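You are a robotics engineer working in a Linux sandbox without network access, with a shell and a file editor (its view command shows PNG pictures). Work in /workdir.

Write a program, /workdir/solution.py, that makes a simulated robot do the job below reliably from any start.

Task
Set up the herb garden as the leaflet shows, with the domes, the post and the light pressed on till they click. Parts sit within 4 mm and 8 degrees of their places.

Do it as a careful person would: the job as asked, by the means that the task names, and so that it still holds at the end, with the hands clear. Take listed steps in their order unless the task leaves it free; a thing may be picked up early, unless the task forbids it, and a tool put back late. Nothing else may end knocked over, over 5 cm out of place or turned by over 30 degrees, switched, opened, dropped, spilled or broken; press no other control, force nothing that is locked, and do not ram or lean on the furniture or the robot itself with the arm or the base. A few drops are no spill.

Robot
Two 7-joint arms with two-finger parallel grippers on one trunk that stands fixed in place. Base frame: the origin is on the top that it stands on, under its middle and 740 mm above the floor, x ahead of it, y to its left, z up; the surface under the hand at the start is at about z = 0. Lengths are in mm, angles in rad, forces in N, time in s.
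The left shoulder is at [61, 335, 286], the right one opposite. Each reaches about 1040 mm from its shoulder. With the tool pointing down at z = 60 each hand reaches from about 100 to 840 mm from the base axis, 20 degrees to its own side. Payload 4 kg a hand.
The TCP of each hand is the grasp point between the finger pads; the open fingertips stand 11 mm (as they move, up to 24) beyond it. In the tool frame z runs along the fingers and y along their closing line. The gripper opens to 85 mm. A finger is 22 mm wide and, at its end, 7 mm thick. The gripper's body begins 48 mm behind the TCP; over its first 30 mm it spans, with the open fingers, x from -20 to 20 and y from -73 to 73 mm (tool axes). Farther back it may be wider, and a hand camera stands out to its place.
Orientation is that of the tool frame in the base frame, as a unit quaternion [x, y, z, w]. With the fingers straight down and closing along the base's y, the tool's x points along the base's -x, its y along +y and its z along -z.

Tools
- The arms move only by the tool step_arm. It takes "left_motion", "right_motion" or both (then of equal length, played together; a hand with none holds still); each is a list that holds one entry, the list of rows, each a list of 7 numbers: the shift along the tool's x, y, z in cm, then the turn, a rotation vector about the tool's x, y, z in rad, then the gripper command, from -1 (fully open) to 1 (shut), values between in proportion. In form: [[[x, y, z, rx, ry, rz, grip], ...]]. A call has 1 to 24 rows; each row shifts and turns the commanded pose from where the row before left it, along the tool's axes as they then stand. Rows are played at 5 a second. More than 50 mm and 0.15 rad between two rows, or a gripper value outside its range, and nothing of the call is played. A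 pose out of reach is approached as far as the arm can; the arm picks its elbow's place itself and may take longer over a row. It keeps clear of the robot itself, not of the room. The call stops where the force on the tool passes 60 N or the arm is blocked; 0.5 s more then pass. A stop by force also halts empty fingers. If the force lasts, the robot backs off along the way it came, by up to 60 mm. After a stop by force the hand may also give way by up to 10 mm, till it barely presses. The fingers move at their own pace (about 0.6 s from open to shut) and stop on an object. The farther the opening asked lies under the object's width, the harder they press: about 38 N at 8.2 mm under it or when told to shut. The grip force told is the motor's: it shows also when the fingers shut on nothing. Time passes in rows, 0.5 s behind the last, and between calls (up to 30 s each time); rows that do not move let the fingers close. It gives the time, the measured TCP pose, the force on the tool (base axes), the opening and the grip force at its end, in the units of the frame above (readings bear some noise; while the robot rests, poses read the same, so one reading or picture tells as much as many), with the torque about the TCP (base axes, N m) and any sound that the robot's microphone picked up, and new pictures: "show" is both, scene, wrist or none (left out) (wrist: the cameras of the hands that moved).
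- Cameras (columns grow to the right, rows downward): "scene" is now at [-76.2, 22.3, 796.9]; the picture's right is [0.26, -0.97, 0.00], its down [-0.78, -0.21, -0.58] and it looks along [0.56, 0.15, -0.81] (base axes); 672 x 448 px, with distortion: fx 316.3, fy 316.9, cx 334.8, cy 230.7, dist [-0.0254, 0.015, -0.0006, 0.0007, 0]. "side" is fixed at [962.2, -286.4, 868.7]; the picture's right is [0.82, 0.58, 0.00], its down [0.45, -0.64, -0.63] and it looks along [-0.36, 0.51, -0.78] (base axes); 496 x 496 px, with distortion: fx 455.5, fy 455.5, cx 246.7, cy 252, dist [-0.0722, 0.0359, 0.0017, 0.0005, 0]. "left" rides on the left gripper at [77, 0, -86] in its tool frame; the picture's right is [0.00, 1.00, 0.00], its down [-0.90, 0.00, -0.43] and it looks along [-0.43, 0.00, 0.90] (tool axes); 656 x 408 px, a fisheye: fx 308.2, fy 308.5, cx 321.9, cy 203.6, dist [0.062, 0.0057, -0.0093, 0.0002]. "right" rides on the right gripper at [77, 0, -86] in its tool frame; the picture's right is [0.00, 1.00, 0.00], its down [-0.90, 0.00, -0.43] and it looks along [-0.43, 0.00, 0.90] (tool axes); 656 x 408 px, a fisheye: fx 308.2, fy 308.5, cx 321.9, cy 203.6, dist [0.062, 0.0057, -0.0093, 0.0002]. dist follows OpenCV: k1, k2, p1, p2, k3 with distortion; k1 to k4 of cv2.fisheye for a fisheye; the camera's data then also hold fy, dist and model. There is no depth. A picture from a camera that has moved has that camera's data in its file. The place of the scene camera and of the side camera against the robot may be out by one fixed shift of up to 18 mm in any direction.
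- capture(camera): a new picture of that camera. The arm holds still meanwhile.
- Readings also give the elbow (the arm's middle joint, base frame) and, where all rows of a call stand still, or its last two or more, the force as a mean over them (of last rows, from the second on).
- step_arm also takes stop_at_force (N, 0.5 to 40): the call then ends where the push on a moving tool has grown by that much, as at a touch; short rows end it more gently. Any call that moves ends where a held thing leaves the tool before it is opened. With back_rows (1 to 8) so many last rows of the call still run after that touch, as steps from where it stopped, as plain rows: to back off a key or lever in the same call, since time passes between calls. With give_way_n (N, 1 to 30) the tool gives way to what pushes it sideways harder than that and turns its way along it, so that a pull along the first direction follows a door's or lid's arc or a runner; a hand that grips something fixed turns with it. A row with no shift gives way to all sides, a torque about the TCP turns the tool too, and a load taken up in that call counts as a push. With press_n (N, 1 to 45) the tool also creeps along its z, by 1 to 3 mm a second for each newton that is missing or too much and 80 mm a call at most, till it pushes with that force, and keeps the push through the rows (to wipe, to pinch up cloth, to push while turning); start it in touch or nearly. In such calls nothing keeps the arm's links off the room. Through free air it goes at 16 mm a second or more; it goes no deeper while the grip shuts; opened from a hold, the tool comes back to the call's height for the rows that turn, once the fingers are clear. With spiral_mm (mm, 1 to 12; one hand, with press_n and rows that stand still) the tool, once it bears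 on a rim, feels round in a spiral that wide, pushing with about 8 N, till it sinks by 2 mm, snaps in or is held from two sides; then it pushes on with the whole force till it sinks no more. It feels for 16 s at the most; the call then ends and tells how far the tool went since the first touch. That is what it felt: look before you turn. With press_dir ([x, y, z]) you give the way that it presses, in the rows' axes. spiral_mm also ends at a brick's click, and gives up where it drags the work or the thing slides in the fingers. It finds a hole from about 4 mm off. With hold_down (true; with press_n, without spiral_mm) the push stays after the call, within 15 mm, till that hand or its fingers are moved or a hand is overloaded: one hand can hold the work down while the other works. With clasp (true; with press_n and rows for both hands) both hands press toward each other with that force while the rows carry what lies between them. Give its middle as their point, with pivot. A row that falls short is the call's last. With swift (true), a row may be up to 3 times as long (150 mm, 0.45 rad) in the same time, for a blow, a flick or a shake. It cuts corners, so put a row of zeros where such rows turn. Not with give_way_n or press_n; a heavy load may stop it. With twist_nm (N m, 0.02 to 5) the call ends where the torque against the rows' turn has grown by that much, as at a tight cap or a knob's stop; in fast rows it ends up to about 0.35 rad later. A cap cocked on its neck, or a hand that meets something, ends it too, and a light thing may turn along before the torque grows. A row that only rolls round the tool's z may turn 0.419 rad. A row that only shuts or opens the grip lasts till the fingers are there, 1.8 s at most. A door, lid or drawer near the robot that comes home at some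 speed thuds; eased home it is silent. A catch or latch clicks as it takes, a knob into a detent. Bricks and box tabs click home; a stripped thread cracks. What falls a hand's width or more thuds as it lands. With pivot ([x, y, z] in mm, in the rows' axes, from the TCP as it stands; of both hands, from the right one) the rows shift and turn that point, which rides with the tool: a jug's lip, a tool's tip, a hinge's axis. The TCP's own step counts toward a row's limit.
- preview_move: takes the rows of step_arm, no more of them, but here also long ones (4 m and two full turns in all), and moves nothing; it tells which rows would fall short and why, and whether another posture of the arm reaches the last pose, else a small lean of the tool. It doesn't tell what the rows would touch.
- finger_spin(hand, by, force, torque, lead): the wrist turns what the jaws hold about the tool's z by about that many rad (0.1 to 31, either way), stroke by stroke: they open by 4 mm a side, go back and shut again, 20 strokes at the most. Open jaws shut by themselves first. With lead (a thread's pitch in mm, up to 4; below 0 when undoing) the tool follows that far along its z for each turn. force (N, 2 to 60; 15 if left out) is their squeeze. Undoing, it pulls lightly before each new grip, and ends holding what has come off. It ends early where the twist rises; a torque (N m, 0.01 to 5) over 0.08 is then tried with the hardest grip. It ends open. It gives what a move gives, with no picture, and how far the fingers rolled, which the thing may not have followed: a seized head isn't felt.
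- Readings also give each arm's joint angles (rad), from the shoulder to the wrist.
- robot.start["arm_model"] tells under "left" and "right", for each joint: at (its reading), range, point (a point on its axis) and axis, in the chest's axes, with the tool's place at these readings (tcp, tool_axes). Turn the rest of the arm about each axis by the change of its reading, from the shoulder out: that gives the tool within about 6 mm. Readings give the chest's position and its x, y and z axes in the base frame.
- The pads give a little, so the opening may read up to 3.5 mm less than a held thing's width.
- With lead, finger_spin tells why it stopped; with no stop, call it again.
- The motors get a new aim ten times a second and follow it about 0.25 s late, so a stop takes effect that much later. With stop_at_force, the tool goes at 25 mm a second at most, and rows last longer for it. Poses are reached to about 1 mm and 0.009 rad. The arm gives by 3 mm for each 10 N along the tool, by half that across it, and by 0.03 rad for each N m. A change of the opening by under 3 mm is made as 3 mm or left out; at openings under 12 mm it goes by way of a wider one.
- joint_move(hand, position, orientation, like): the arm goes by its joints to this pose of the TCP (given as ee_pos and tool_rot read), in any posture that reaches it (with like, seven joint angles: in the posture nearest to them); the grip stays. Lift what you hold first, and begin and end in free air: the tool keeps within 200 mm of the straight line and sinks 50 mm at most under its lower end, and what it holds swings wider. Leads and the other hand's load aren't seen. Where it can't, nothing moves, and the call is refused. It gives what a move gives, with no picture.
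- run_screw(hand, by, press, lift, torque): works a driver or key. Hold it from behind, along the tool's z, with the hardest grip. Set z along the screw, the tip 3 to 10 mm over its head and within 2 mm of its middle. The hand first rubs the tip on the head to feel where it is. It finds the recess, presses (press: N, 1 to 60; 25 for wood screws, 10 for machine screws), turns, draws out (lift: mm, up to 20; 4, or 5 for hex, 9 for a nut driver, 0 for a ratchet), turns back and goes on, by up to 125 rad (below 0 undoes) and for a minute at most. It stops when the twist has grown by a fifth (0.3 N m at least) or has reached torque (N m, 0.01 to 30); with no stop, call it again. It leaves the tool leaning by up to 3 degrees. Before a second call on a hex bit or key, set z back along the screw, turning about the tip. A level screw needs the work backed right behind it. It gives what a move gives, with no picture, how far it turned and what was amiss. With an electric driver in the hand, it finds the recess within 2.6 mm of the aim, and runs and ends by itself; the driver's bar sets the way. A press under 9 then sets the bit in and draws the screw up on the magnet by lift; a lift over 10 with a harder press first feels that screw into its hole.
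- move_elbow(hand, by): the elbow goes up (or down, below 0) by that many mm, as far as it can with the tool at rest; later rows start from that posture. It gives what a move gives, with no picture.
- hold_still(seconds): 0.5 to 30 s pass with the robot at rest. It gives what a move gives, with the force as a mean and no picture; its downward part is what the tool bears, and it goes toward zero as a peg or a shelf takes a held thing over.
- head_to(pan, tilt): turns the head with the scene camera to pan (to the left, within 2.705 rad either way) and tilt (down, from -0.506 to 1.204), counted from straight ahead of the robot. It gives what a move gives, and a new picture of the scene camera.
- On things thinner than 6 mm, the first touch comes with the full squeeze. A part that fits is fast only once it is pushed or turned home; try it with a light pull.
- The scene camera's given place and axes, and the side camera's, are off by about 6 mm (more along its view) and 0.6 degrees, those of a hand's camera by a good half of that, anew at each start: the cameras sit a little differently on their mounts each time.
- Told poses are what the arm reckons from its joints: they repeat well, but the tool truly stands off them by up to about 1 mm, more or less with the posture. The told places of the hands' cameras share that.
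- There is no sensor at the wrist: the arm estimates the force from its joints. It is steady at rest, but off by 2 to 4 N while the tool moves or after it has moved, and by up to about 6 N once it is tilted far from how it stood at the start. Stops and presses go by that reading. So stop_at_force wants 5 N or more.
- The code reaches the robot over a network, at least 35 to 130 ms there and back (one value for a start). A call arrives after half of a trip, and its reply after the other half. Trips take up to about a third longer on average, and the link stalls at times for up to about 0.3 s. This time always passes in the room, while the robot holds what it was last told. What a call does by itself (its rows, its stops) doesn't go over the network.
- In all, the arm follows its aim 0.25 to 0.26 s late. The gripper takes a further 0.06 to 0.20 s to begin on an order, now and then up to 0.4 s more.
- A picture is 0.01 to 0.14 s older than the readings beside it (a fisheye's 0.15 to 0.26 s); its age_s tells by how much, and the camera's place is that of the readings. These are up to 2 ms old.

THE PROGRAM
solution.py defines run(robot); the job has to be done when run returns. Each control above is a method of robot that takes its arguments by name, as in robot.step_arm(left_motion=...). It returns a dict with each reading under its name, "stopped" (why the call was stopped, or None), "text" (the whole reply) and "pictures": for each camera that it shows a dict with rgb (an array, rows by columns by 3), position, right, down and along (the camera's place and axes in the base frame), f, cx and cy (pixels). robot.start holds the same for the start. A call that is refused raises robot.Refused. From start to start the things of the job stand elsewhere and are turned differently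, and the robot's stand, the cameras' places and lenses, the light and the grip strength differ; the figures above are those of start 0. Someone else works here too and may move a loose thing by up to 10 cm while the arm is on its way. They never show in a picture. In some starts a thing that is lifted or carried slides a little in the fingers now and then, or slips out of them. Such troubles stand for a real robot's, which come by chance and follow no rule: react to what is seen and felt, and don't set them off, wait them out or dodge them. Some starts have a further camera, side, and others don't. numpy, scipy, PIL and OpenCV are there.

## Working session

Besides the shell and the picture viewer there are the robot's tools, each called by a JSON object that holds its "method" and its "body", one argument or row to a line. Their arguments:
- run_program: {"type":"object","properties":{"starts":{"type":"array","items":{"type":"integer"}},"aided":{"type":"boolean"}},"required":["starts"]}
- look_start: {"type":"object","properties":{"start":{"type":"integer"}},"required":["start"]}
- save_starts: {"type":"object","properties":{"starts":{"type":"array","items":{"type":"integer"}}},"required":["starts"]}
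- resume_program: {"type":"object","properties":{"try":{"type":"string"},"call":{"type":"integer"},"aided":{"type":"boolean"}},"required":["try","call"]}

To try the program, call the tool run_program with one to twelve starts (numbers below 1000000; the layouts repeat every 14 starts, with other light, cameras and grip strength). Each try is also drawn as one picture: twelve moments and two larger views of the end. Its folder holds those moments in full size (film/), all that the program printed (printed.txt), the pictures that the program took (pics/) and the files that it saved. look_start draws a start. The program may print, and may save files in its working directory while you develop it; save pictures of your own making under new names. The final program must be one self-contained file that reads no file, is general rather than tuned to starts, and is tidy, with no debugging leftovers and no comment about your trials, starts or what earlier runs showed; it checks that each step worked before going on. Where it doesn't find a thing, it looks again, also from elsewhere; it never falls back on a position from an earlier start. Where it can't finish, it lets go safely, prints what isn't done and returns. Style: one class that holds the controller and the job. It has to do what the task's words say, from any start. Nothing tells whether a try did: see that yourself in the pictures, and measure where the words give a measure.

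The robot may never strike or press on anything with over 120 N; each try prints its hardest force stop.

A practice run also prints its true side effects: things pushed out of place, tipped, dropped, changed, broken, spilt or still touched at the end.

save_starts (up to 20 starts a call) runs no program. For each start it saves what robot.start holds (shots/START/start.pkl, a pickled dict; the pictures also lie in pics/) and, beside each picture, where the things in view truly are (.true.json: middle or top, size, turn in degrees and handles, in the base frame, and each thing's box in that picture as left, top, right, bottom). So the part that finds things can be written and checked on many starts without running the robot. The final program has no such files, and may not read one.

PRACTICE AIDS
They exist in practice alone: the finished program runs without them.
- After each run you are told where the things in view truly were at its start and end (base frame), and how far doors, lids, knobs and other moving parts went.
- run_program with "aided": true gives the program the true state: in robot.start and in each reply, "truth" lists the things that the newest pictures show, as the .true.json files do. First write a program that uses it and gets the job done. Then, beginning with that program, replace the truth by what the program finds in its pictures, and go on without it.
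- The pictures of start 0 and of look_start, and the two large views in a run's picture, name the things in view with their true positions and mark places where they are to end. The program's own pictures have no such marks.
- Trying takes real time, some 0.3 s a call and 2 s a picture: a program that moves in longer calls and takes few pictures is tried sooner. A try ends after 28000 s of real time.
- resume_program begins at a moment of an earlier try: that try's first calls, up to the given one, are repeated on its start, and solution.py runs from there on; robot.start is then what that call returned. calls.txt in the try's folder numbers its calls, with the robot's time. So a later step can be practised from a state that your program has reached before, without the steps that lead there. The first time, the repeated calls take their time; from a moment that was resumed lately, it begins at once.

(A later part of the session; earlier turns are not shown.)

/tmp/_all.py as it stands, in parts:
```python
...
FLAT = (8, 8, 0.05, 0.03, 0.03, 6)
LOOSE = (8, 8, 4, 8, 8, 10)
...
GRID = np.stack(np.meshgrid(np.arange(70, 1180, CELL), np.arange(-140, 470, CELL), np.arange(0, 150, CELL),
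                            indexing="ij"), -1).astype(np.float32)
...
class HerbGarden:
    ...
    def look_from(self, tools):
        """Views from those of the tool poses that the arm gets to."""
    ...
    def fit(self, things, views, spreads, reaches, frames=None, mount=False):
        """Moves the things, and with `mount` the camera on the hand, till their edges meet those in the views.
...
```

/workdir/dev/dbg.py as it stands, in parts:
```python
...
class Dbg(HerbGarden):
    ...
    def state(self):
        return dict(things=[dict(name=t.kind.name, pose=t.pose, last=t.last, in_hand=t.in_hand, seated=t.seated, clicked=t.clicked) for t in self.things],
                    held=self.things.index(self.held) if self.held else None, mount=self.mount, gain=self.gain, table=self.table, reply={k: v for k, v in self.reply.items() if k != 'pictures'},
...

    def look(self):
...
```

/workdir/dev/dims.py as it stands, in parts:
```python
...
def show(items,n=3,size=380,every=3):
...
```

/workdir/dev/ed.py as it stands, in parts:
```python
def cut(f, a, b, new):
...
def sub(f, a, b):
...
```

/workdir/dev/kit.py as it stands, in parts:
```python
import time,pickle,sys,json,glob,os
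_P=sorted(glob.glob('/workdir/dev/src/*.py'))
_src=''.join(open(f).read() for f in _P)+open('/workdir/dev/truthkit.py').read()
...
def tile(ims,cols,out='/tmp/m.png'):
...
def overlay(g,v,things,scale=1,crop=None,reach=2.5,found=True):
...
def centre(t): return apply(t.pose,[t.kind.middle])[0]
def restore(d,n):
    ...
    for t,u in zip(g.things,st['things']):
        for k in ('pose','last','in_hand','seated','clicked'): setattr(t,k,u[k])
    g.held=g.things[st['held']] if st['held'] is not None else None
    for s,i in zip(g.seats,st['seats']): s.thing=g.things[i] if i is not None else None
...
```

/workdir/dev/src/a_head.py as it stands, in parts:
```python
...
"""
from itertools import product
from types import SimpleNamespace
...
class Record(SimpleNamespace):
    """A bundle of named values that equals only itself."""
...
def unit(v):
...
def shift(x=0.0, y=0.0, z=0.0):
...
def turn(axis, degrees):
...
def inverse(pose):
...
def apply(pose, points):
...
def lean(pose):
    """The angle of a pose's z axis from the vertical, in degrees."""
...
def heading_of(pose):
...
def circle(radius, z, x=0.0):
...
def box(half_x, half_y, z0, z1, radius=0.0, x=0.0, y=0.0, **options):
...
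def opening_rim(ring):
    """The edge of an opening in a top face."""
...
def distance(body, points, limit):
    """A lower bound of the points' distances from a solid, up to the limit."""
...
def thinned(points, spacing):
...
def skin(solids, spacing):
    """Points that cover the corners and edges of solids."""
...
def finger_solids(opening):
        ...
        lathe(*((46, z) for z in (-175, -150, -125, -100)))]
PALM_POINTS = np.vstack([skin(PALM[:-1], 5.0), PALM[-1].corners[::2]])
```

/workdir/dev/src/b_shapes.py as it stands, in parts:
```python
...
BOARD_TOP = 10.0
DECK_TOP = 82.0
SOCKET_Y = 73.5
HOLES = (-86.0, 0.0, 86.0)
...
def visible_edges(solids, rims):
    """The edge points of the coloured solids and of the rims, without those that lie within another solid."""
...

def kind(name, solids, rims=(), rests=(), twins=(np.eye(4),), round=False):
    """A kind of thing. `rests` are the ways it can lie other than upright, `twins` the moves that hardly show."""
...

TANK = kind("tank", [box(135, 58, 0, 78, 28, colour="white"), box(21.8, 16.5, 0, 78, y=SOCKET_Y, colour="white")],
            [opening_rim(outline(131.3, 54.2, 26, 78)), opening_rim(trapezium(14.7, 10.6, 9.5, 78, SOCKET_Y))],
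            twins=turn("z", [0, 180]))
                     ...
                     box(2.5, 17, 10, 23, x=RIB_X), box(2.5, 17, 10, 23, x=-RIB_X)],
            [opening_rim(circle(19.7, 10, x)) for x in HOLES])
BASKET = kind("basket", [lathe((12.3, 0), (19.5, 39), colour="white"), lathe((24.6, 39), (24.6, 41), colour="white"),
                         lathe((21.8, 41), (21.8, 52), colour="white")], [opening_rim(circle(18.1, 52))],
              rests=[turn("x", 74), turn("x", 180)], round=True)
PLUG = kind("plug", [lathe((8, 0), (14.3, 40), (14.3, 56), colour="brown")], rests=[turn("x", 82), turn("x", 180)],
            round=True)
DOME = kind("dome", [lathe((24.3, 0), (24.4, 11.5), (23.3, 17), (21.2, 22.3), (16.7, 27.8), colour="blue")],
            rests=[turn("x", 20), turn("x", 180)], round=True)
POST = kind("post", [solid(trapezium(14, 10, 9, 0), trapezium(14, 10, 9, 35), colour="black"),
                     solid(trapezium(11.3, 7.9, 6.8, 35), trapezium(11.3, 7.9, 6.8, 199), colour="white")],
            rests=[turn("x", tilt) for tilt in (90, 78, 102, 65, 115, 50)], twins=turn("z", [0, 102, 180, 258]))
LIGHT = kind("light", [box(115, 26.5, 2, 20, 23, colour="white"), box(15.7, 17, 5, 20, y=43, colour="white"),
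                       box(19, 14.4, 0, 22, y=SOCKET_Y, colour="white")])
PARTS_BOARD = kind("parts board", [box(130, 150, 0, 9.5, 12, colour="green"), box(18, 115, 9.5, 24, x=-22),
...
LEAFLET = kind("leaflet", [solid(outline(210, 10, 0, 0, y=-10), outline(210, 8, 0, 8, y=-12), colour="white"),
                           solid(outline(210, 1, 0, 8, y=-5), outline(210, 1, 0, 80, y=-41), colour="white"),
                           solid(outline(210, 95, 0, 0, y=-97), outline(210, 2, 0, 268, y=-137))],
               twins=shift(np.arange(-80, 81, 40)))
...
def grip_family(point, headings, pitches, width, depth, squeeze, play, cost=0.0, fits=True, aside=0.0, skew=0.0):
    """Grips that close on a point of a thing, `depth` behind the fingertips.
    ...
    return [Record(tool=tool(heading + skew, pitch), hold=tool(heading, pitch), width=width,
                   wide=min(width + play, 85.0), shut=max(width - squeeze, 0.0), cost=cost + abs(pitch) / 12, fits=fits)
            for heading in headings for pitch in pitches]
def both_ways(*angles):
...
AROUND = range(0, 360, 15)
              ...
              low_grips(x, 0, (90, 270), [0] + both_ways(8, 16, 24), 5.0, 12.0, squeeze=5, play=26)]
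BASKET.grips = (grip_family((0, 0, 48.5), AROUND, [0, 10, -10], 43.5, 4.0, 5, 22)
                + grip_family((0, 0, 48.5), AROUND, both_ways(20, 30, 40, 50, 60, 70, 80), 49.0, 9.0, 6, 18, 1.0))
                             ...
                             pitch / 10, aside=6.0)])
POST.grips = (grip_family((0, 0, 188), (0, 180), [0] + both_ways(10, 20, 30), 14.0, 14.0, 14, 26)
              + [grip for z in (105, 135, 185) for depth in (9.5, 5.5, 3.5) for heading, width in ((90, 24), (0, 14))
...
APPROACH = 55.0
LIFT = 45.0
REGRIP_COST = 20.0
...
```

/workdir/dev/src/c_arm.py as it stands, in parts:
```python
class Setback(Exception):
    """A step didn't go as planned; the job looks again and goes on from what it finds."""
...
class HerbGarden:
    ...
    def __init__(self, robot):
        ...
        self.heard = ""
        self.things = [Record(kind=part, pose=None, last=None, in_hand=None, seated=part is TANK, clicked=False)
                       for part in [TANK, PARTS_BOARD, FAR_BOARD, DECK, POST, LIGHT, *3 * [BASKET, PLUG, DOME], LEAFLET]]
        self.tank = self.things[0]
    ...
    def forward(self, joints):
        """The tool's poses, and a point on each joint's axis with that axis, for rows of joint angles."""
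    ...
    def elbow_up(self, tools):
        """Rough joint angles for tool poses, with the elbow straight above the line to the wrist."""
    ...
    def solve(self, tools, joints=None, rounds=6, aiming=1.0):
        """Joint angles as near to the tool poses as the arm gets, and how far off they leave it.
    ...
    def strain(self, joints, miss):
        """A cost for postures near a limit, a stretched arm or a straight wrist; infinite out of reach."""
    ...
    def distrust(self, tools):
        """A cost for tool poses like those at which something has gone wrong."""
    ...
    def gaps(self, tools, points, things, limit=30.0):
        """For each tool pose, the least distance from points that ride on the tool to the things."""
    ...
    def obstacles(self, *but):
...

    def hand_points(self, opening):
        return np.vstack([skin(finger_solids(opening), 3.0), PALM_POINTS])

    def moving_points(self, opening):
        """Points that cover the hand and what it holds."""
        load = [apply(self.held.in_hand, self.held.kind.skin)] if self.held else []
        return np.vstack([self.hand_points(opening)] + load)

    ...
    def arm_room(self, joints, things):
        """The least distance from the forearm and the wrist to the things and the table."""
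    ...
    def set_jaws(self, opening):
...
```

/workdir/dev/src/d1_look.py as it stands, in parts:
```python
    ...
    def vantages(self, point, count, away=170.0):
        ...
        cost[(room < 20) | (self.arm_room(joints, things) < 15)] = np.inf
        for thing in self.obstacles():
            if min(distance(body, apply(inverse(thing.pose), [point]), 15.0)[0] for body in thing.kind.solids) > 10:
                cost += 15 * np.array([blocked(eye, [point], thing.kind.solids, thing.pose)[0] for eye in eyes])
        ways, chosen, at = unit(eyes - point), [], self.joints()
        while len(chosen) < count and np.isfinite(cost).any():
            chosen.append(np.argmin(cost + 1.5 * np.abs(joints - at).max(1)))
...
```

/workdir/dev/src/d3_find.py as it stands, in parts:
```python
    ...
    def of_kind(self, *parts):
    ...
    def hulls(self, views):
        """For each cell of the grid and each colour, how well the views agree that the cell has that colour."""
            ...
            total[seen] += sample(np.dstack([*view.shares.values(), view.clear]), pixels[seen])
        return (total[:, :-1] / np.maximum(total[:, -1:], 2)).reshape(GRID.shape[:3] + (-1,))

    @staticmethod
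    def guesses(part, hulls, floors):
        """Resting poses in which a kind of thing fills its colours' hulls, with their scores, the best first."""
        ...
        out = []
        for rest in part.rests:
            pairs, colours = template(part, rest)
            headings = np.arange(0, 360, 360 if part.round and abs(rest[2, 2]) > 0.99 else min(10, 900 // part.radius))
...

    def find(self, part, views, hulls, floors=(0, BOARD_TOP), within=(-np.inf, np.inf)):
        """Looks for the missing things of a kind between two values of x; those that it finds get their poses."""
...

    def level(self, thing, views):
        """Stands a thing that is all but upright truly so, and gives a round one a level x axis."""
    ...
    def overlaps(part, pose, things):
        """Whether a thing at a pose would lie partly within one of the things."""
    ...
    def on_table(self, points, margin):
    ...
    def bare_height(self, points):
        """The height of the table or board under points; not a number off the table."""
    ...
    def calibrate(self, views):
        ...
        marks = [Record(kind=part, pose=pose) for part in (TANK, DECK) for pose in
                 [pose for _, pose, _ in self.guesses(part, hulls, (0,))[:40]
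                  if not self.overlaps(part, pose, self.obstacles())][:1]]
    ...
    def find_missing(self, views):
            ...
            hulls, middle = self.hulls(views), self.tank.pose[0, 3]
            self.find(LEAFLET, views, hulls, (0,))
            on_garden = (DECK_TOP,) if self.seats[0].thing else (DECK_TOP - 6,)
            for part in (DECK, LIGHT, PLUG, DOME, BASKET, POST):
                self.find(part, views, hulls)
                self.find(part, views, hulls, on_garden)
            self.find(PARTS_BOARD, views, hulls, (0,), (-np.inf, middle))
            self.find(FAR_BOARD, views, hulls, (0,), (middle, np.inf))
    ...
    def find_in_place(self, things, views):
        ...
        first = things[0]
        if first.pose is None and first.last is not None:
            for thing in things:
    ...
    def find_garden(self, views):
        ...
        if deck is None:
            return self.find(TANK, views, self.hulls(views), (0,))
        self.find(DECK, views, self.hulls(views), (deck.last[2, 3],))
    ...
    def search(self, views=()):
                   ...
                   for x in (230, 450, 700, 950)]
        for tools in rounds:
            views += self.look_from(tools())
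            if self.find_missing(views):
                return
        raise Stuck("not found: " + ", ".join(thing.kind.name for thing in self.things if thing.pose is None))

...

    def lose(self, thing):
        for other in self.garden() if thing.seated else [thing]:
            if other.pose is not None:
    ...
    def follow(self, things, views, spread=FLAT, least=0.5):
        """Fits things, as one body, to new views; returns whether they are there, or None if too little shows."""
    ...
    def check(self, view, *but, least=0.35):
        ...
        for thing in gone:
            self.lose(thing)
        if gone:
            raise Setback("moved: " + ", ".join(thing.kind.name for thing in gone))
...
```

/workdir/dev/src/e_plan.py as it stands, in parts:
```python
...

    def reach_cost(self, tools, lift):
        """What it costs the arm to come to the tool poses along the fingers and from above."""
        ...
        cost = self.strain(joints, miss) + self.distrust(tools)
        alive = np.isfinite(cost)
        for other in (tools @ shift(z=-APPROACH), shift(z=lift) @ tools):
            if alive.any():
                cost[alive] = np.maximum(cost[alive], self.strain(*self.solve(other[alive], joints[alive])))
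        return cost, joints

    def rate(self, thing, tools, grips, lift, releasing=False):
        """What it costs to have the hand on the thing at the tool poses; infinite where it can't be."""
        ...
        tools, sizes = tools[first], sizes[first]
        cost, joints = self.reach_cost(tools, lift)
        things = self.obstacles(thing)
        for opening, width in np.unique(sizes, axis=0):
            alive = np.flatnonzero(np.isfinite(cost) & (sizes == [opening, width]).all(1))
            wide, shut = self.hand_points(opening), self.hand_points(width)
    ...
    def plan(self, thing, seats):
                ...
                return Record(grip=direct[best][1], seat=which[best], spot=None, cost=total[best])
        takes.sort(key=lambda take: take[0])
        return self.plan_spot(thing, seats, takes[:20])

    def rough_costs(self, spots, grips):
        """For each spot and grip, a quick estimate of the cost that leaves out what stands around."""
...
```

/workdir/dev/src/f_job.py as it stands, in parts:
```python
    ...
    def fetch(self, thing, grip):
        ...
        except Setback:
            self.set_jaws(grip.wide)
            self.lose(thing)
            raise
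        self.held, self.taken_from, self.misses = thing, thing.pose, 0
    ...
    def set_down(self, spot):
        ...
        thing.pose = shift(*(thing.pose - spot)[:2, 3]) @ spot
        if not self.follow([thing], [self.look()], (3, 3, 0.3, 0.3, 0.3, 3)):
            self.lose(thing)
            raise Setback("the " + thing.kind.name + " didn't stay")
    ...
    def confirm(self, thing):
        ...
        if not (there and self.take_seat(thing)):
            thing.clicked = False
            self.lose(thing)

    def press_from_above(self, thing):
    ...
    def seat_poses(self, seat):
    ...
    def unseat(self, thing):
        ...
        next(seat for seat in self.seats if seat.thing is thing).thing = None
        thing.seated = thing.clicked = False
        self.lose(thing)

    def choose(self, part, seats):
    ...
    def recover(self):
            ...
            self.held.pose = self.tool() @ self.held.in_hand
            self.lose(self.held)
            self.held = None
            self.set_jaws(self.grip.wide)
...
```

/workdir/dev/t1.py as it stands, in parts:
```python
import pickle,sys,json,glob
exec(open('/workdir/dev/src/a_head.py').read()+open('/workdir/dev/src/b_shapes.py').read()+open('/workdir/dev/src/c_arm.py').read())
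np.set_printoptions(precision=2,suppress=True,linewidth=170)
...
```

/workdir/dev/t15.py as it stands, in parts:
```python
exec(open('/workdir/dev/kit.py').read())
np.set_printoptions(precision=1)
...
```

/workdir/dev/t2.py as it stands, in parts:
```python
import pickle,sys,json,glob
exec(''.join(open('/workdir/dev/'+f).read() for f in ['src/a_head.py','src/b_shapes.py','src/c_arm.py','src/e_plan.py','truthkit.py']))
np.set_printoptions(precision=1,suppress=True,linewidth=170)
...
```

```bash
cd /workdir && cat > /tmp/e13.py <<'EOF'
exec(open('/workdir/dev/ed.py').read())
# ---- shapes
cut('b_shapes.py','def kind(name','TANK = kind(','''def kind(name, solids, rims=(), lies=(), rests=(), tilts=(0,), rolls=(0,), twins=(np.eye(4),), round=False):
    """A kind of thing.

    Other than upright, it can be set down turned about its x axis by `lies`, and is often found turned by `rests`.
    After a fall it may be turned by any of the `tilts` about x and `rolls` about y. `twins` are moves that hardly show.
    """
    corners = np.vstack([body.corners for body in solids])
    middle = (corners.min(0) + corners.max(0)) / 2

    def resting(tilts, rolls=(0,)):
        ways = [turn("x", tilt) @ turn("y", roll) @ shift(*-middle) for tilt in tilts for roll in rolls]
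        return [shift(z=-apply(way, corners)[:, 2].min()) @ way for way in ways]

    return Record(name=name, solids=solids, edges=visible_edges(solids, rims), corners=corners, middle=middle,
                  radius=np.linalg.norm(corners - middle, axis=1).max(), skin=skin(solids, 7.0), round=round,
                  stands=resting((0, *lies)), rests=resting((0, *lies, *rests)), tumbles=resting(tilts, rolls),
                  twins=twins)


ANY_TILT = range(0, 181, 20)
''')
sub('b_shapes.py','[opening_rim(circle(19.7, 10, x)) for x in HOLES])','[opening_rim(circle(19.7, 10, x)) for x in HOLES], tilts=range(-45, 46, 15), rolls=range(-24, 25, 12))')
sub('b_shapes.py','rests=[turn("x", 74), turn("x", 180)], round=True)','lies=[74], rests=[180], tilts=ANY_TILT, round=True)')
sub('b_shapes.py','''rests=[turn("x", 82), turn("x", 180)],
            round=True)''','''lies=[82], rests=[180],
            tilts=ANY_TILT, round=True)''')
sub('b_shapes.py','rests=[turn("x", 20), turn("x", 180)], round=True)','lies=[113], rests=[20, 180], tilts=ANY_TILT, round=True)')
sub('b_shapes.py','rests=[turn("x", tilt) for tilt in (90, 78, 102, 65, 115, 50)], twins','rests=[90], tilts=range(30, 151, 12), twins')
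sub('b_shapes.py','''box(19, 14.4, 0, 22, y=SOCKET_Y, colour="white")])''','''box(19, 14.4, 0, 22, y=SOCKET_Y, colour="white")],
             tilts=range(-80, 81, 20), rolls=range(-36, 37, 12))''')
cut('b_shapes.py','BASKET.grips = ','POST.grips = ','''UPTURNED = both_ways(*range(90, 180, 15)) + [180]
BASKET.grips = (grip_family((0, 0, 48.5), AROUND, [0, 10, -10], 43.5, 4.0, 5, 22)
                + grip_family((0, 0, 48.5), AROUND, both_ways(*range(20, 81, 10)), 49.0, 9.0, 6, 18, 1.0)
                + grip_family((0, 0, 37), AROUND, UPTURNED, 49.0, 7.0, 6, 18, fits=False))
PLUG.grips = (grip_family((0, 0, 49), AROUND, [0] + both_ways(*range(10, 81, 10)), 29.0, 6.5, 5, 20)
              + grip_family((0, 0, 43), AROUND, UPTURNED, 29.0, 5.0, 5, 20, fits=False)
              + grip_family((0, 0, 12), AROUND, UPTURNED[-5:], 22.0, 6.0, 6, 20, 5.0, fits=False))
DOME.grips = (grip_family((0, 0, 2.5), AROUND, [0], 48.0, 0.0, 9, 18)
              + grip_family((0, 0, 4.0), AROUND, both_ways(10), 48.0, 0.0, 9, 18, 1.0)
              + [grip for pitch in (20, 30, 40) for grip in
                 grip_family((0, 0, 2 + 5 * np.sin(np.radians(pitch))), AROUND, both_ways(pitch), 48.0, 0.0, 9, 18,
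                             pitch / 10, aside=6.0)]
              + grip_family((0, 0, 13), AROUND, both_ways(50, 60, 70), 48.0, 6.0, 9, 18, 12.0)
              + grip_family((0, 0, 10), AROUND, both_ways(75) + UPTURNED, 48.0, 7.0, 9, 18, fits=False))
''')
sub('b_shapes.py','cost=cost + abs(pitch) / 12, fits=fits)','cost=cost + min(abs(pitch), 80) / 12,\n                   fits=fits)')
# ---- hand points cached at module level
sub('a_head.py','from itertools import product','from functools import lru_cache\nfrom itertools import product')
sub('a_head.py','''PALM[-1].corners[::2]])
''','''PALM[-1].corners[::2]])


@lru_cache
def hand_points(opening):
    return np.vstack([skin(finger_solids(opening), 3.0), PALM_POINTS])
''')
cut('c_arm.py','    def hand_points(','    def moving_points(','')
for f in ('c_arm.py','e_plan.py'):
    p='/workdir/dev/src/'+f; s=open(p).read().replace('self.hand_points(','hand_points('); open(p,'w').write(s)
sub('c_arm.py','''in_hand=None, seated=part is TANK, clicked=False)
''','''in_hand=None, seated=part is TANK, clicked=False,
                              fell=False)
''')
# ---- planning
cut('e_plan.py','    def reach_cost(','    def rate(','''    def reach_cost(self, tools, lift, things):
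        """What it costs the arm to come to the tool poses along the fingers and from above."""
        joints, miss = self.solve(tools)
        cost = self.strain(joints, miss) + self.distrust(tools)
        for other in (tools, tools @ shift(z=-APPROACH), shift(z=lift) @ tools):
            alive = np.isfinite(cost)
            if alive.any():
                reached, miss = self.solve(other[alive], joints[alive])
                cost[alive] = np.maximum(cost[alive], self.strain(reached, miss))
                cost[alive] += np.where(self.arm_room(reached, things) < 10, np.inf, 0)
        return cost

''')
sub('e_plan.py','''        cost, joints = self.reach_cost(tools, lift)
        things = self.obstacles(thing)
''','''        things = self.obstacles(thing)
        cost = self.reach_cost(tools, lift, things[:-1])
''')
sub('e_plan.py','''        alive = np.isfinite(cost)
        if alive.any():
            cost[alive] += np.where(self.arm_room(joints[alive], things[:-1]) < 8, np.inf, 0)
''','')
sub('e_plan.py','''        takes.sort(key=lambda take: take[0])
        return self.plan_spot(thing, seats, takes[:20])
''','''        return self.plan_spot(thing, seats, takes)
''')
cut('e_plan.py','    def rough_costs(',None,'''    def rough_costs(self, spots, floors, grips, slack=0.0):
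        """For each spot and grip, a quick estimate of the cost that leaves out what stands around."""
        tools = spots[:, None] @ np.array([grip.hold for grip in grips])
        lowest = np.transpose([(column[:, 2, :3] @ hand_points(grip.width).T).min(1) + column[:, 2, 3]
                               for column, grip in zip(tools.swapaxes(0, 1), grips)])
        clear = lowest > floors[:, None] + 0.5 - slack
        cost = np.full(clear.shape, np.inf)
        if clear.any():
            joints = self.elbow_up(tools[clear])
            miss = np.linalg.norm((self.forward(joints)[0] - tools[clear])[:, :3, 3], axis=1)
            cost[clear] = self.strain(joints, miss / 5) + np.abs(joints[:, 6]) + lean(tools[clear] @ turn("x", 180)) / 25
        return cost

    def plan_spot(self, thing, seats, takes):
        """The best spot to set the thing down on with one of the grips, on the way to a grip that can fit it."""
        grips = self.usable_grips(thing.kind)
        spots, floors, spot_costs = self.free_spots(thing, 200000 // len(grips))
        fits = np.array([grip.fits for grip in grips])
        to_go = np.full(len(grips), np.inf)
        to_go[fits] = self.fitting_costs(thing, [grip for grip in grips if grip.fits], seats)[0]
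        if not (np.isfinite(to_go).any() and len(spots)):
            raise Setback("no way to bring the " + thing.kind.name + " to its seat")
        table = self.rough_costs(spots, floors, grips) + [grip.cost for grip in grips]
        for _ in range(3):
            by_spot = (table + (spot_costs + (table + to_go).min(1))[:, None]).min(0)
            to_go = np.minimum(to_go, REGRIP_COST + by_spot)
        if len(takes) > 12:
            takes = sorted(takes, key=lambda take: take[0] + by_spot[grips.index(take[1])])[:12]
        spins = turn("z", AROUND if thing.kind.round else [0])
        poses = (spots[:, None] @ spins).reshape(-1, 4, 4)
        spot_of = np.arange(len(poses)) // len(spins)
        so_far = spot_costs[spot_of, None] + [cost for cost, _ in takes]
        rough = (so_far + self.rough_costs(poses, floors[spot_of], [grip for _, grip in takes], 4.0)
                 + (table + to_go).min(1)[spot_of, None])
        order, plans, onward = np.argsort(rough, None)[:min(np.isfinite(rough).sum(), 1200)], [], {}
        for first in range(0, len(order), 60):
            pose, take = np.unravel_index(order[first:first + 60], rough.shape)
            used = [takes[i][1] for i in take]
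            tools = np.array([shift(z=self.release_height(grip, poses[i], floors[spot_of[i]] - 1)) @ poses[i] @ grip.hold
                              for i, grip in zip(pose, used)])
            cost = so_far[pose, take] + self.rate(thing, tools, used, LIFT, True)
            for i in np.flatnonzero(np.isfinite(cost))[:10]:
                spot = spot_of[pose[i]]
                if spot not in onward:
                    best = np.argsort(table[spot] + to_go)[:8]
                    onward[spot] = (self.picking_costs(thing, spots[spot], [grips[j] for j in best]) + to_go[best]).min()
                plans.append(Record(grip=used[i], seat=None, spot=poses[pose[i]], cost=cost[i] + onward[spot]))
            if plans and min(plan.cost for plan in plans) < rough[pose[-1], take[-1]] + 10:
                break
        if not any(np.isfinite(plan.cost) for plan in plans):
            raise Setback("no spot to set the " + thing.kind.name + " down")
        return min(plans, key=lambda plan: plan.cost)

    def free_spots(self, thing, most):
        """Resting poses on bare table or board with room around them, with the height of each floor and a cost."""
        found, others = [], self.obstacles(thing)
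        for number, stand in enumerate(thing.kind.stands):
            x, y, heading = self.chance.uniform([200, -120, 0], [960, 360, 360], (20000, 3)).T
            places, body = shift(x, y, 0) @ turn("z", heading), apply(stand, thing.kind.skin)
            foot = body[body[:, 2] < 3]
            rim = np.vstack([foot + (30 if thing.kind is POST or number else 10) * unit(foot * [1, 1, 0]), foot])
            height = self.bare_height(apply(places, rim))
            level = height[:, np.abs(rim[:, 0]) < 50].min(1) >= height.max(1)
            floors = height[level].max(1)
            places = shift(z=floors) @ places[level]
            room = np.minimum(self.gaps(shift(z=40) @ places, thinned(body, 15.0), others, 40.0),
                              4 * self.gaps(shift(z=9) @ places, rim, others, 10.0))
            way = sum(np.linalg.norm(places[:, :2, 3] - other.pose[:2, 3], axis=1) for other in (thing, self.tank))
            kept = np.flatnonzero(room > 20)[:most // len(thing.kind.stands)]
            found.append((places[kept] @ stand, floors[kept], (way / 100 + (40 - room) / 4 + 10 * number)[kept]))
        return map(np.concatenate, zip(*found))
''')
sub('f_job.py','''        if not self.follow([thing], [self.look()], (3, 3, 0.3, 0.3, 0.3, 3)):
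''','''        if lean(spot) > 10:
            self.lose(thing)
        elif not self.follow([thing], [self.look()], (3, 3, 0.3, 0.3, 0.3, 3)):
''')
sub('f_job.py','''            self.lose(thing)
            raise Setback("the " + thing.kind.name + " didn't stay")''','''            self.lose(thing, fell=True)
            raise Setback("the " + thing.kind.name + " didn't stay")''')
sub('f_job.py','''            self.lose(self.held)
''','''            self.lose(self.held, fell=True)
''')
sub('f_job.py','''            thing.clicked = False
            self.lose(thing)
''','''            thing.clicked = False
            self.lose(thing, fell=True)
''')
sub('f_job.py','''        thing.seated = thing.clicked = False
        self.lose(thing)
''','''        thing.seated = thing.clicked = False
        self.lose(thing, fell=True)
''')
sub('f_job.py','''            self.set_jaws(grip.wide)
            self.lose(thing)
''','''            self.set_jaws(grip.wide)
            self.lose(thing, fell=True)
''')
# ---- finding
sub('d3_find.py','''    def lose(self, thing):
''','''    def lose(self, thing, fell=False):
        """Notes that a thing has to be looked for; after a fall it may lie in any way."""
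        thing.fell = fell
''')
sub('d3_find.py','''        return (total[:, :-1] / np.maximum(total[:, -1:], 2)).reshape(GRID.shape[:3] + (-1,))
''','''        for thing in self.obstacles():
            for body in thing.kind.solids if hasattr(thing.kind, "grips") else ():
                total[distance(body, apply(inverse(thing.pose), cells), 1.0) < 0] = 0
        return (total[:, :-1] / np.maximum(total[:, -1:], 2)).reshape(GRID.shape[:3] + (-1,))
''')
sub('d3_find.py','def guesses(part, hulls, floors):','def guesses(part, hulls, rests, floors):')
sub('d3_find.py','        for rest in part.rests:\n','        for rest in rests:\n')
sub('d3_find.py','self.guesses(part, hulls, (0,))[:40]','self.guesses(part, hulls, part.rests, (0,))[:40]')
cut('d3_find.py','    def find(self','    def level(','''    def find(self, part, views, hulls, floors=(0,), within=(-np.inf, np.inf)):
        """Looks for the missing things of a kind between two values of x; those that it finds get their poses."""
        missing = [thing for thing in self.of_kind(part) if thing.pose is None]
        others = [thing for thing in self.obstacles() if "board" not in thing.kind.name + part.name]
        searches = [(part.rests, floors, 0.0)] * bool(missing)
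        searches += [(part.tumbles, range(0, 101, 10), 0.04)] * any(thing.fell for thing in missing)
        found = []
        for rests, heights, doubt in searches:
            tried = []
            for score, pose, rest in self.guesses(part, hulls, rests, heights):
                middle, reach = apply(pose, [part.middle])[0], min(0.7 * part.radius, 60)
                if (any(np.linalg.norm(middle - at) < reach and way is rest and axis @ pose[:3, 2] > 0.88
                        for at, way, axis in tried) or not within[0] < middle[0] < within[1]
                        or not self.on_table(middle, 0) or self.overlaps(part, pose, others)):
                    continue
                tried.append((middle, rest, pose[:3, 2]))
                for twin in part.twins:
                    guess = Record(kind=part, pose=pose @ twin)
                    self.fit([guess], views, [LOOSE if hasattr(part, "grips") else FLAT],
                             (25, 16) * (part is LEAFLET) + (10, 6, 3, 2))
                    agreement, shown = self.agreement([guess], views)
                    if agreement - doubt > 0.52 and shown > 20:
                        found.append((agreement - doubt + 0.1 * score, guess.pose))
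                if len(tried) >= (8 + 10 * len(missing) if part.round else 3) + 15 * bool(doubt):
                    break
        for _, pose in sorted(found, key=lambda option: -option[0]):
            if missing and not self.overlaps(part, pose, others):
                others.append(missing.pop(0))
                others[-1].pose = pose
                self.level(others[-1], views)

''')
sub('d3_find.py','''                self.find(part, views, hulls)
                self.find(part, views, hulls, on_garden)
''','''                self.find(part, views, hulls, (0, BOARD_TOP, on_garden))
''')
sub('d3_find.py','on_garden = (DECK_TOP,) if self.seats[0].thing else (DECK_TOP - 6,)','on_garden = DECK_TOP if self.seats[0].thing else DECK_TOP - 6')
sub('d3_find.py','self.find(LEAFLET, views, hulls, (0,))','self.find(LEAFLET, views, hulls)')
sub('d3_find.py','self.find(TANK, views, self.hulls(views), (0,))','self.find(TANK, views, self.hulls(views))')
sub('d3_find.py','if first.pose is None and first.last is not None:','if first.pose is None and first.last is not None and not first.fell:')
sub('d3_find.py','''        for tools in rounds:
            views += self.look_from(tools())
            if self.find_missing(views):
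                return
''','''        for number, tools in enumerate(rounds):
            for thing in self.things if number == 2 else ():
                thing.fell |= hasattr(thing.kind, "grips") and not thing.seated
            views += self.look_from(tools())
            if self.find_missing(views):
                return
''')
sub('/workdir/dev/dbg.py','clicked=t.clicked)','clicked=t.clicked, fell=t.fell)')
s=open('/workdir/dev/kit.py').read().replace("for k in ('pose','last','in_hand','seated','clicked'): setattr(t,k,u[k])","for k in ('pose','last','in_hand','seated','clicked','fell'): setattr(t,k,u.get(k))")
s=s.replace("    g.held=g.things[st['held']]","    if len(st['things'])<16: g.things[-1].pose=shift(570,-2,0)\n    g.held=g.things[st['held']]")
open('/workdir/dev/kit.py','w').write(s)
EOF
python /tmp/e13.py; cat > dev/t16.py <<'EOF'
exec(open('/workdir/dev/kit.py').read())
np.set_printoptions(precision=1)
def refind(d,ns,fell=True):
    g,_,r=restore(d,ns[-1]); V=[restore(d,n)[1] for n in ns]
    miss=[t for t in g.things if t.pose is None]
    for t in miss: t.fell=fell and hasattr(t.kind,'grips')
    t0=time.time(); print(g.find_missing(V),'%.0fs'%(time.time()-t0))
    T=sum([restore(d,n)[2]['truth'] for n in ns],[])
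    for t in miss:
        if t.pose is not None:
            u=min((u for u in T if t.kind.name in u['name']),key=lambda u:np.linalg.norm(centre(t)-u['centre']))
            print(t.kind.name,centre(t),'err',centre(t)-u['centre'],'tilt %.0f true %d'%(lean(t.pose),u['tilt']),'%.2f/%.0f'%g.agreement([t],V))
    return g,V,miss
def chain(g,t):
    free=[s for s in g.seats if s.kind is t.kind and s.thing is None]
    for k in range(4):
        t0=time.time()
        try: p=g.plan(t,np.concatenate([g.seat_poses(s) for s in free]))
        except Setback as e: print('   FAIL',e); return
        T=t.pose@p.grip.tool; s='   %.0fs cost %.0f pitch %.0f lean %.0f head %.0f'%(time.time()-t0,p.cost,180-lean(p.grip.hold),180-lean(T),heading_of(T))
        if p.spot is None: print(s); break
        print(s,'->',p.spot[:3,3],'tilt %.0f lean %.0f'%(lean(p.spot),180-lean(p.spot@p.grip.hold))); t.pose=p.spot
if __name__=='__main__':
    a,b=int(sys.argv[2]),int(sys.argv[3])
    g,V,miss=refind(glob.glob('runs/'+sys.argv[1])[0],list(range(a,b+1)))
    tile([overlay(g,v,[t for t in miss if t.pose is not None],300,crop=[t for t in miss if t.pose is not None][:1] or None,found=False) for v in V[:4]],4)
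    if miss[0].pose is not None: chain(g,miss[0])
EOF
python dev/t16.py 025_start4 77 80
```

```text
True 36s
dome [517.3  69.1  21.8] err [2.3 1.1 0.8] tilt 114 true 114 0.77/71
   FAIL no grip reaches the dome
```

View /tmp/m.png

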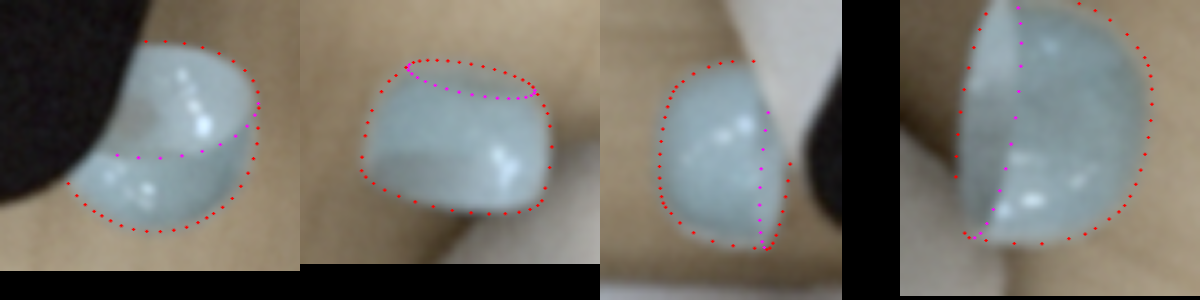

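```bash
cd /workdir; ls dev dev/src; wc -l dev/src/*.py dev/dbg.py; cat dev/t16.py; cat dev/kit.py
```

```text
dev:
ba.py
ba2.py
base.py
dbg.py
dims.py
e1.py
e2.py
e3.py
e4.py
e5.py
e6.py
ed.py
kit.py
lg.sh
m1.py
m2.py
m3.py
meas.py
mk.sh
mont.py
mount0.npy
mount3.npy
mv.py
old_sift.py
show.py
src
src_v1
src_v2
t1.py
t10.py
t11.py
t12.py
t13.py
t14.py
t15.py
t16.py
t2.py
t3.py
t4.py
t5.py
t6.py
t7.py
t8.py
t9.py
truthkit.py
x1.py
x2.py
x3.py
xbase.py
xtail.py

dev/src:
a_head.py
b2_lens.py
b3_colour.py
b_shapes.py
c_arm.py
d1_look.py
d2_fit.py
d3_find.py
e_plan.py
f_job.py
   197 dev/src/a_head.py
    68 dev/src/b2_lens.py
    45 dev/src/b3_colour.py
   150 dev/src/b_shapes.py
   288 dev/src/c_arm.py
    76 dev/src/d1_look.py
   103 dev/src/d2_fit.py
   308 dev/src/d3_find.py
   159 dev/src/e_plan.py
   339 dev/src/f_job.py
   118 dev/dbg.py
  1851 total
exec(open('/workdir/dev/kit.py').read())
np.set_printoptions(precision=1)
def refind(d,ns,fell=True):
    g,_,r=restore(d,ns[-1]); V=[restore(d,n)[1] for n in ns]
    miss=[t for t in g.things if t.pose is None]
    for t in miss: t.fell=fell and hasattr(t.kind,'grips')
    t0=time.time(); print(g.find_missing(V),'%.0fs'%(time.time()-t0))
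    T=sum([restore(d,n)[2]['truth'] for n in ns],[])
    for t in miss:
        if t.pose is not None:
            u=min((u for u in T if t.kind.name in u['name']),key=lambda u:np.linalg.norm(centre(t)-u['centre']))
            print(t.kind.name,centre(t),'err',centre(t)-u['centre'],'tilt %.0f true %d'%(lean(t.pose),u['tilt']),'%.2f/%.0f'%g.agreement([t],V))
    return g,V,miss
def chain(g,t):
    free=[s for s in g.seats if s.kind is t.kind and s.thing is None]
    for k in range(4):
        t0=time.time()
        try: p=g.plan(t,np.concatenate([g.seat_poses(s) for s in free]))
        except Setback as e: print('   FAIL',e); return
        T=t.pose@p.grip.tool; s='   %.0fs cost %.0f pitch %.0f lean %.0f head %.0f'%(time.time()-t0,p.cost,180-lean(p.grip.hold),180-lean(T),heading_of(T))
        if p.spot is None: print(s); break
        print(s,'->',p.spot[:3,3],'tilt %.0f lean %.0f'%(lean(p.spot),180-lean(p.spot@p.grip.hold))); t.pose=p.spot
if __name__=='__main__':
    a,b=int(sys.argv[2]),int(sys.argv[3])
    g,V,miss=refind(glob.glob('runs/'+sys.argv[1])[0],list(range(a,b+1)))
    tile([overlay(g,v,[t for t in miss if t.pose is not None],300,crop=[t for t in miss if t.pose is not None][:1] or None,found=False) for v in V[:4]],4)
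    if miss[0].pose is not None: chain(g,miss[0])
import time,pickle,sys,json,glob,os
_P=sorted(glob.glob('/workdir/dev/src/*.py'))
_src=''.join(open(f).read() for f in _P)+open('/workdir/dev/truthkit.py').read()
open('/tmp/_all.py','w').write(_src); exec(compile(_src,'/tmp/_all.py','exec'))
np.set_printoptions(precision=2,suppress=True,linewidth=170)
def new(st):
    st=dict(st); st['pictures']={'left':{'position':apply(motion(st['left_ee_pos'],Rotation.from_quat(st['left_tool_rot']).as_rotvec()),[CAMERA])[0]}}
    return HerbGarden(Record(start=st))
def loadrun(d,names):
    st=pickle.load(open(d+'/start.pkl','rb')) if os.path.exists(d+'/start.pkl') else pickle.load(open('/workdir/shots/3/start.pkl','rb'))
    g=new(st); g.views=[]; recs=[]
    for n in names:
        r=pickle.load(open(f'{d}/{n}.pkl','rb')); p=r['pictures']['left']
        if 'tool' in r: tool=r['tool']
        else:
            tool=np.eye(4); tool[:3,3]=r['pose'][0]; tool[:3,:3]=r['pose'][1]
        g.views.append(g.make_view(p,tool,r.get('w',85))); recs.append(r)
    return g,recs
def bgr(view): return (255*(np.clip(view.image[:,:,::-1]/255,0,1))**0.75).astype(np.uint8).copy()
STARTS=[28,29,30,31,32,33,34,35,39,40,41]
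def survey(s,names=None,mount=True):
    d=f'/workdir/runs/015_start{s}'
    g,recs=loadrun(d,names or [f's{i}' for i in range(13)])
    if mount:
        m=np.load(d+'/mount.npy'); g.mount=m if m.shape==(4,4) else motion(m[:3],np.radians(m[3:])); g.calibrated=True
    g.balance(g.views)
    for v in g.views: g.develop(v)
    seen=[]
    for r in [pickle.load(open(d+'/start.pkl','rb'))]+recs:
        for t in r['truth']:
            if not any(u['name']==t['name'] and np.linalg.norm(np.subtract(u['centre'],t['centre']))<15 for u in seen): seen.append(t)
    g.truth=truth_things(seen)
    return g

LAB={'wood':(90,160,210),'green':(40,140,40),'brown':(0,0,230),'blue':(255,160,0),'white':(255,255,255),'black':(120,0,120)}
def labels(v): return (sum(v.shares[k][...,None]*np.array(c) for k,c in LAB.items())*(.3+.7*v.clear[...,None])).astype(np.uint8)
def tile(ims,cols,out='/tmp/m.png'):
    ims=list(ims); H=max(i.shape[0] for i in ims); W=max(i.shape[1] for i in ims)
    ims=[np.pad(i,((0,H-i.shape[0]),(0,W-i.shape[1]),(0,0))) for i in ims]
    while len(ims)%cols: ims.append(np.zeros_like(ims[0]))
    cv2.imwrite(out,np.vstack([np.hstack(ims[i:i+cols]) for i in range(0,len(ims),cols)]))
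def overlay(g,v,things,scale=1,crop=None,reach=2.5,found=True):
    im=bgr(v); o=np.zeros(2)
    if crop is not None:
        P=np.vstack([project(v,apply(t.pose,t.kind.corners)) for t in crop]); lo=np.clip(P.min(0)-12,0,[640,390]).astype(int); hi=np.clip(P.max(0)+12,lo+8,[656,408]).astype(int)
        im=im[lo[1]:hi[1],lo[0]:hi[0]]; o=lo
        if scale>20: scale=scale/max(im.shape[:2])
    im=cv2.resize(im,None,fx=scale,fy=scale,interpolation=cv2.INTER_CUBIC)
    for t in things:
        f=g.match_edges(v,t,reach)
        if not f: continue
        px=project(v,f.points); n=unit(project(v,f.points+.1*unit(f.pull))-px)
        for p,nn,of,st,ol in zip(px,n,f.offset,f.strength,f.outline):
            q=lambda p: tuple(np.round(((p-o+.5)*scale-.5)*16).astype(int))
            cv2.circle(im,q(p),16,(0,0,255) if ol else (255,0,255),-1,cv2.LINE_AA,4)
            if found and st>.15: cv2.line(im,q(p),q(p+of*nn),(0,255,255),1,cv2.LINE_AA,4)
    return im
def twist(m): return np.r_[m[:3,3],np.degrees(rotvec(m))]
def yaw(p): return np.degrees(np.arctan2(p[1,0],p[0,0]))
def centre(t): return apply(t.pose,[t.kind.middle])[0]
def restore(d,n):
    r=pickle.load(open(f'{d}/v{n:03d}.pkl','rb')); st=r['state']
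    g=new(pickle.load(open(d+'/start.pkl','rb')))
    g.mount,g.gain,g.table,g.reply,g.calibrated=st['mount'],st['gain'],st['table'],st['reply'],True
    for t,u in zip(g.things,st['things']):
        for k in ('pose','last','in_hand','seated','clicked','fell'): setattr(t,k,u.get(k))
    if len(st['things'])<16: g.things[-1].pose=shift(570,-2,0)
    g.held=g.things[st['held']] if st['held'] is not None else None
    for s,i in zip(g.seats,st['seats']): s.thing=g.things[i] if i is not None else None
    g.grip=Record(**st['grip']) if st['grip'] else None; g.opening=st['opening']
    g.biases=[st['bias']] if 'bias' in st else [r['pictures']['left']['position']-apply(r['tool'],[CAMERA])[0]]
    return g,g.make_view(r['pictures']['left'],g.tool(),r['w']),r
def restore_plan(d,n):
    st=pickle.load(open(f'{d}/plan{n:03d}.pkl','rb'))
    g=new(pickle.load(open(d+'/start.pkl','rb')))
    g.mount,g.gain,g.table,g.reply,g.calibrated=st['mount'],st['gain'],st['table'],st['reply'],True
    for t,u in zip(g.things,st['things']):
        for k in ('pose','last','in_hand','seated','clicked','fell'): setattr(t,k,u.get(k))
    if len(st['things'])<16: g.things[-1].pose=shift(570,-2,0)
    g.held=g.things[st['held']] if st['held'] is not None else None
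    for s,i in zip(g.seats,st['seats']): s.thing=g.things[i] if i is not None else None
    g.grip=Record(**st['grip']) if st['grip'] else None; g.opening=st['opening']; g.biases=[st.get('bias',np.zeros(3))]
    return g
```

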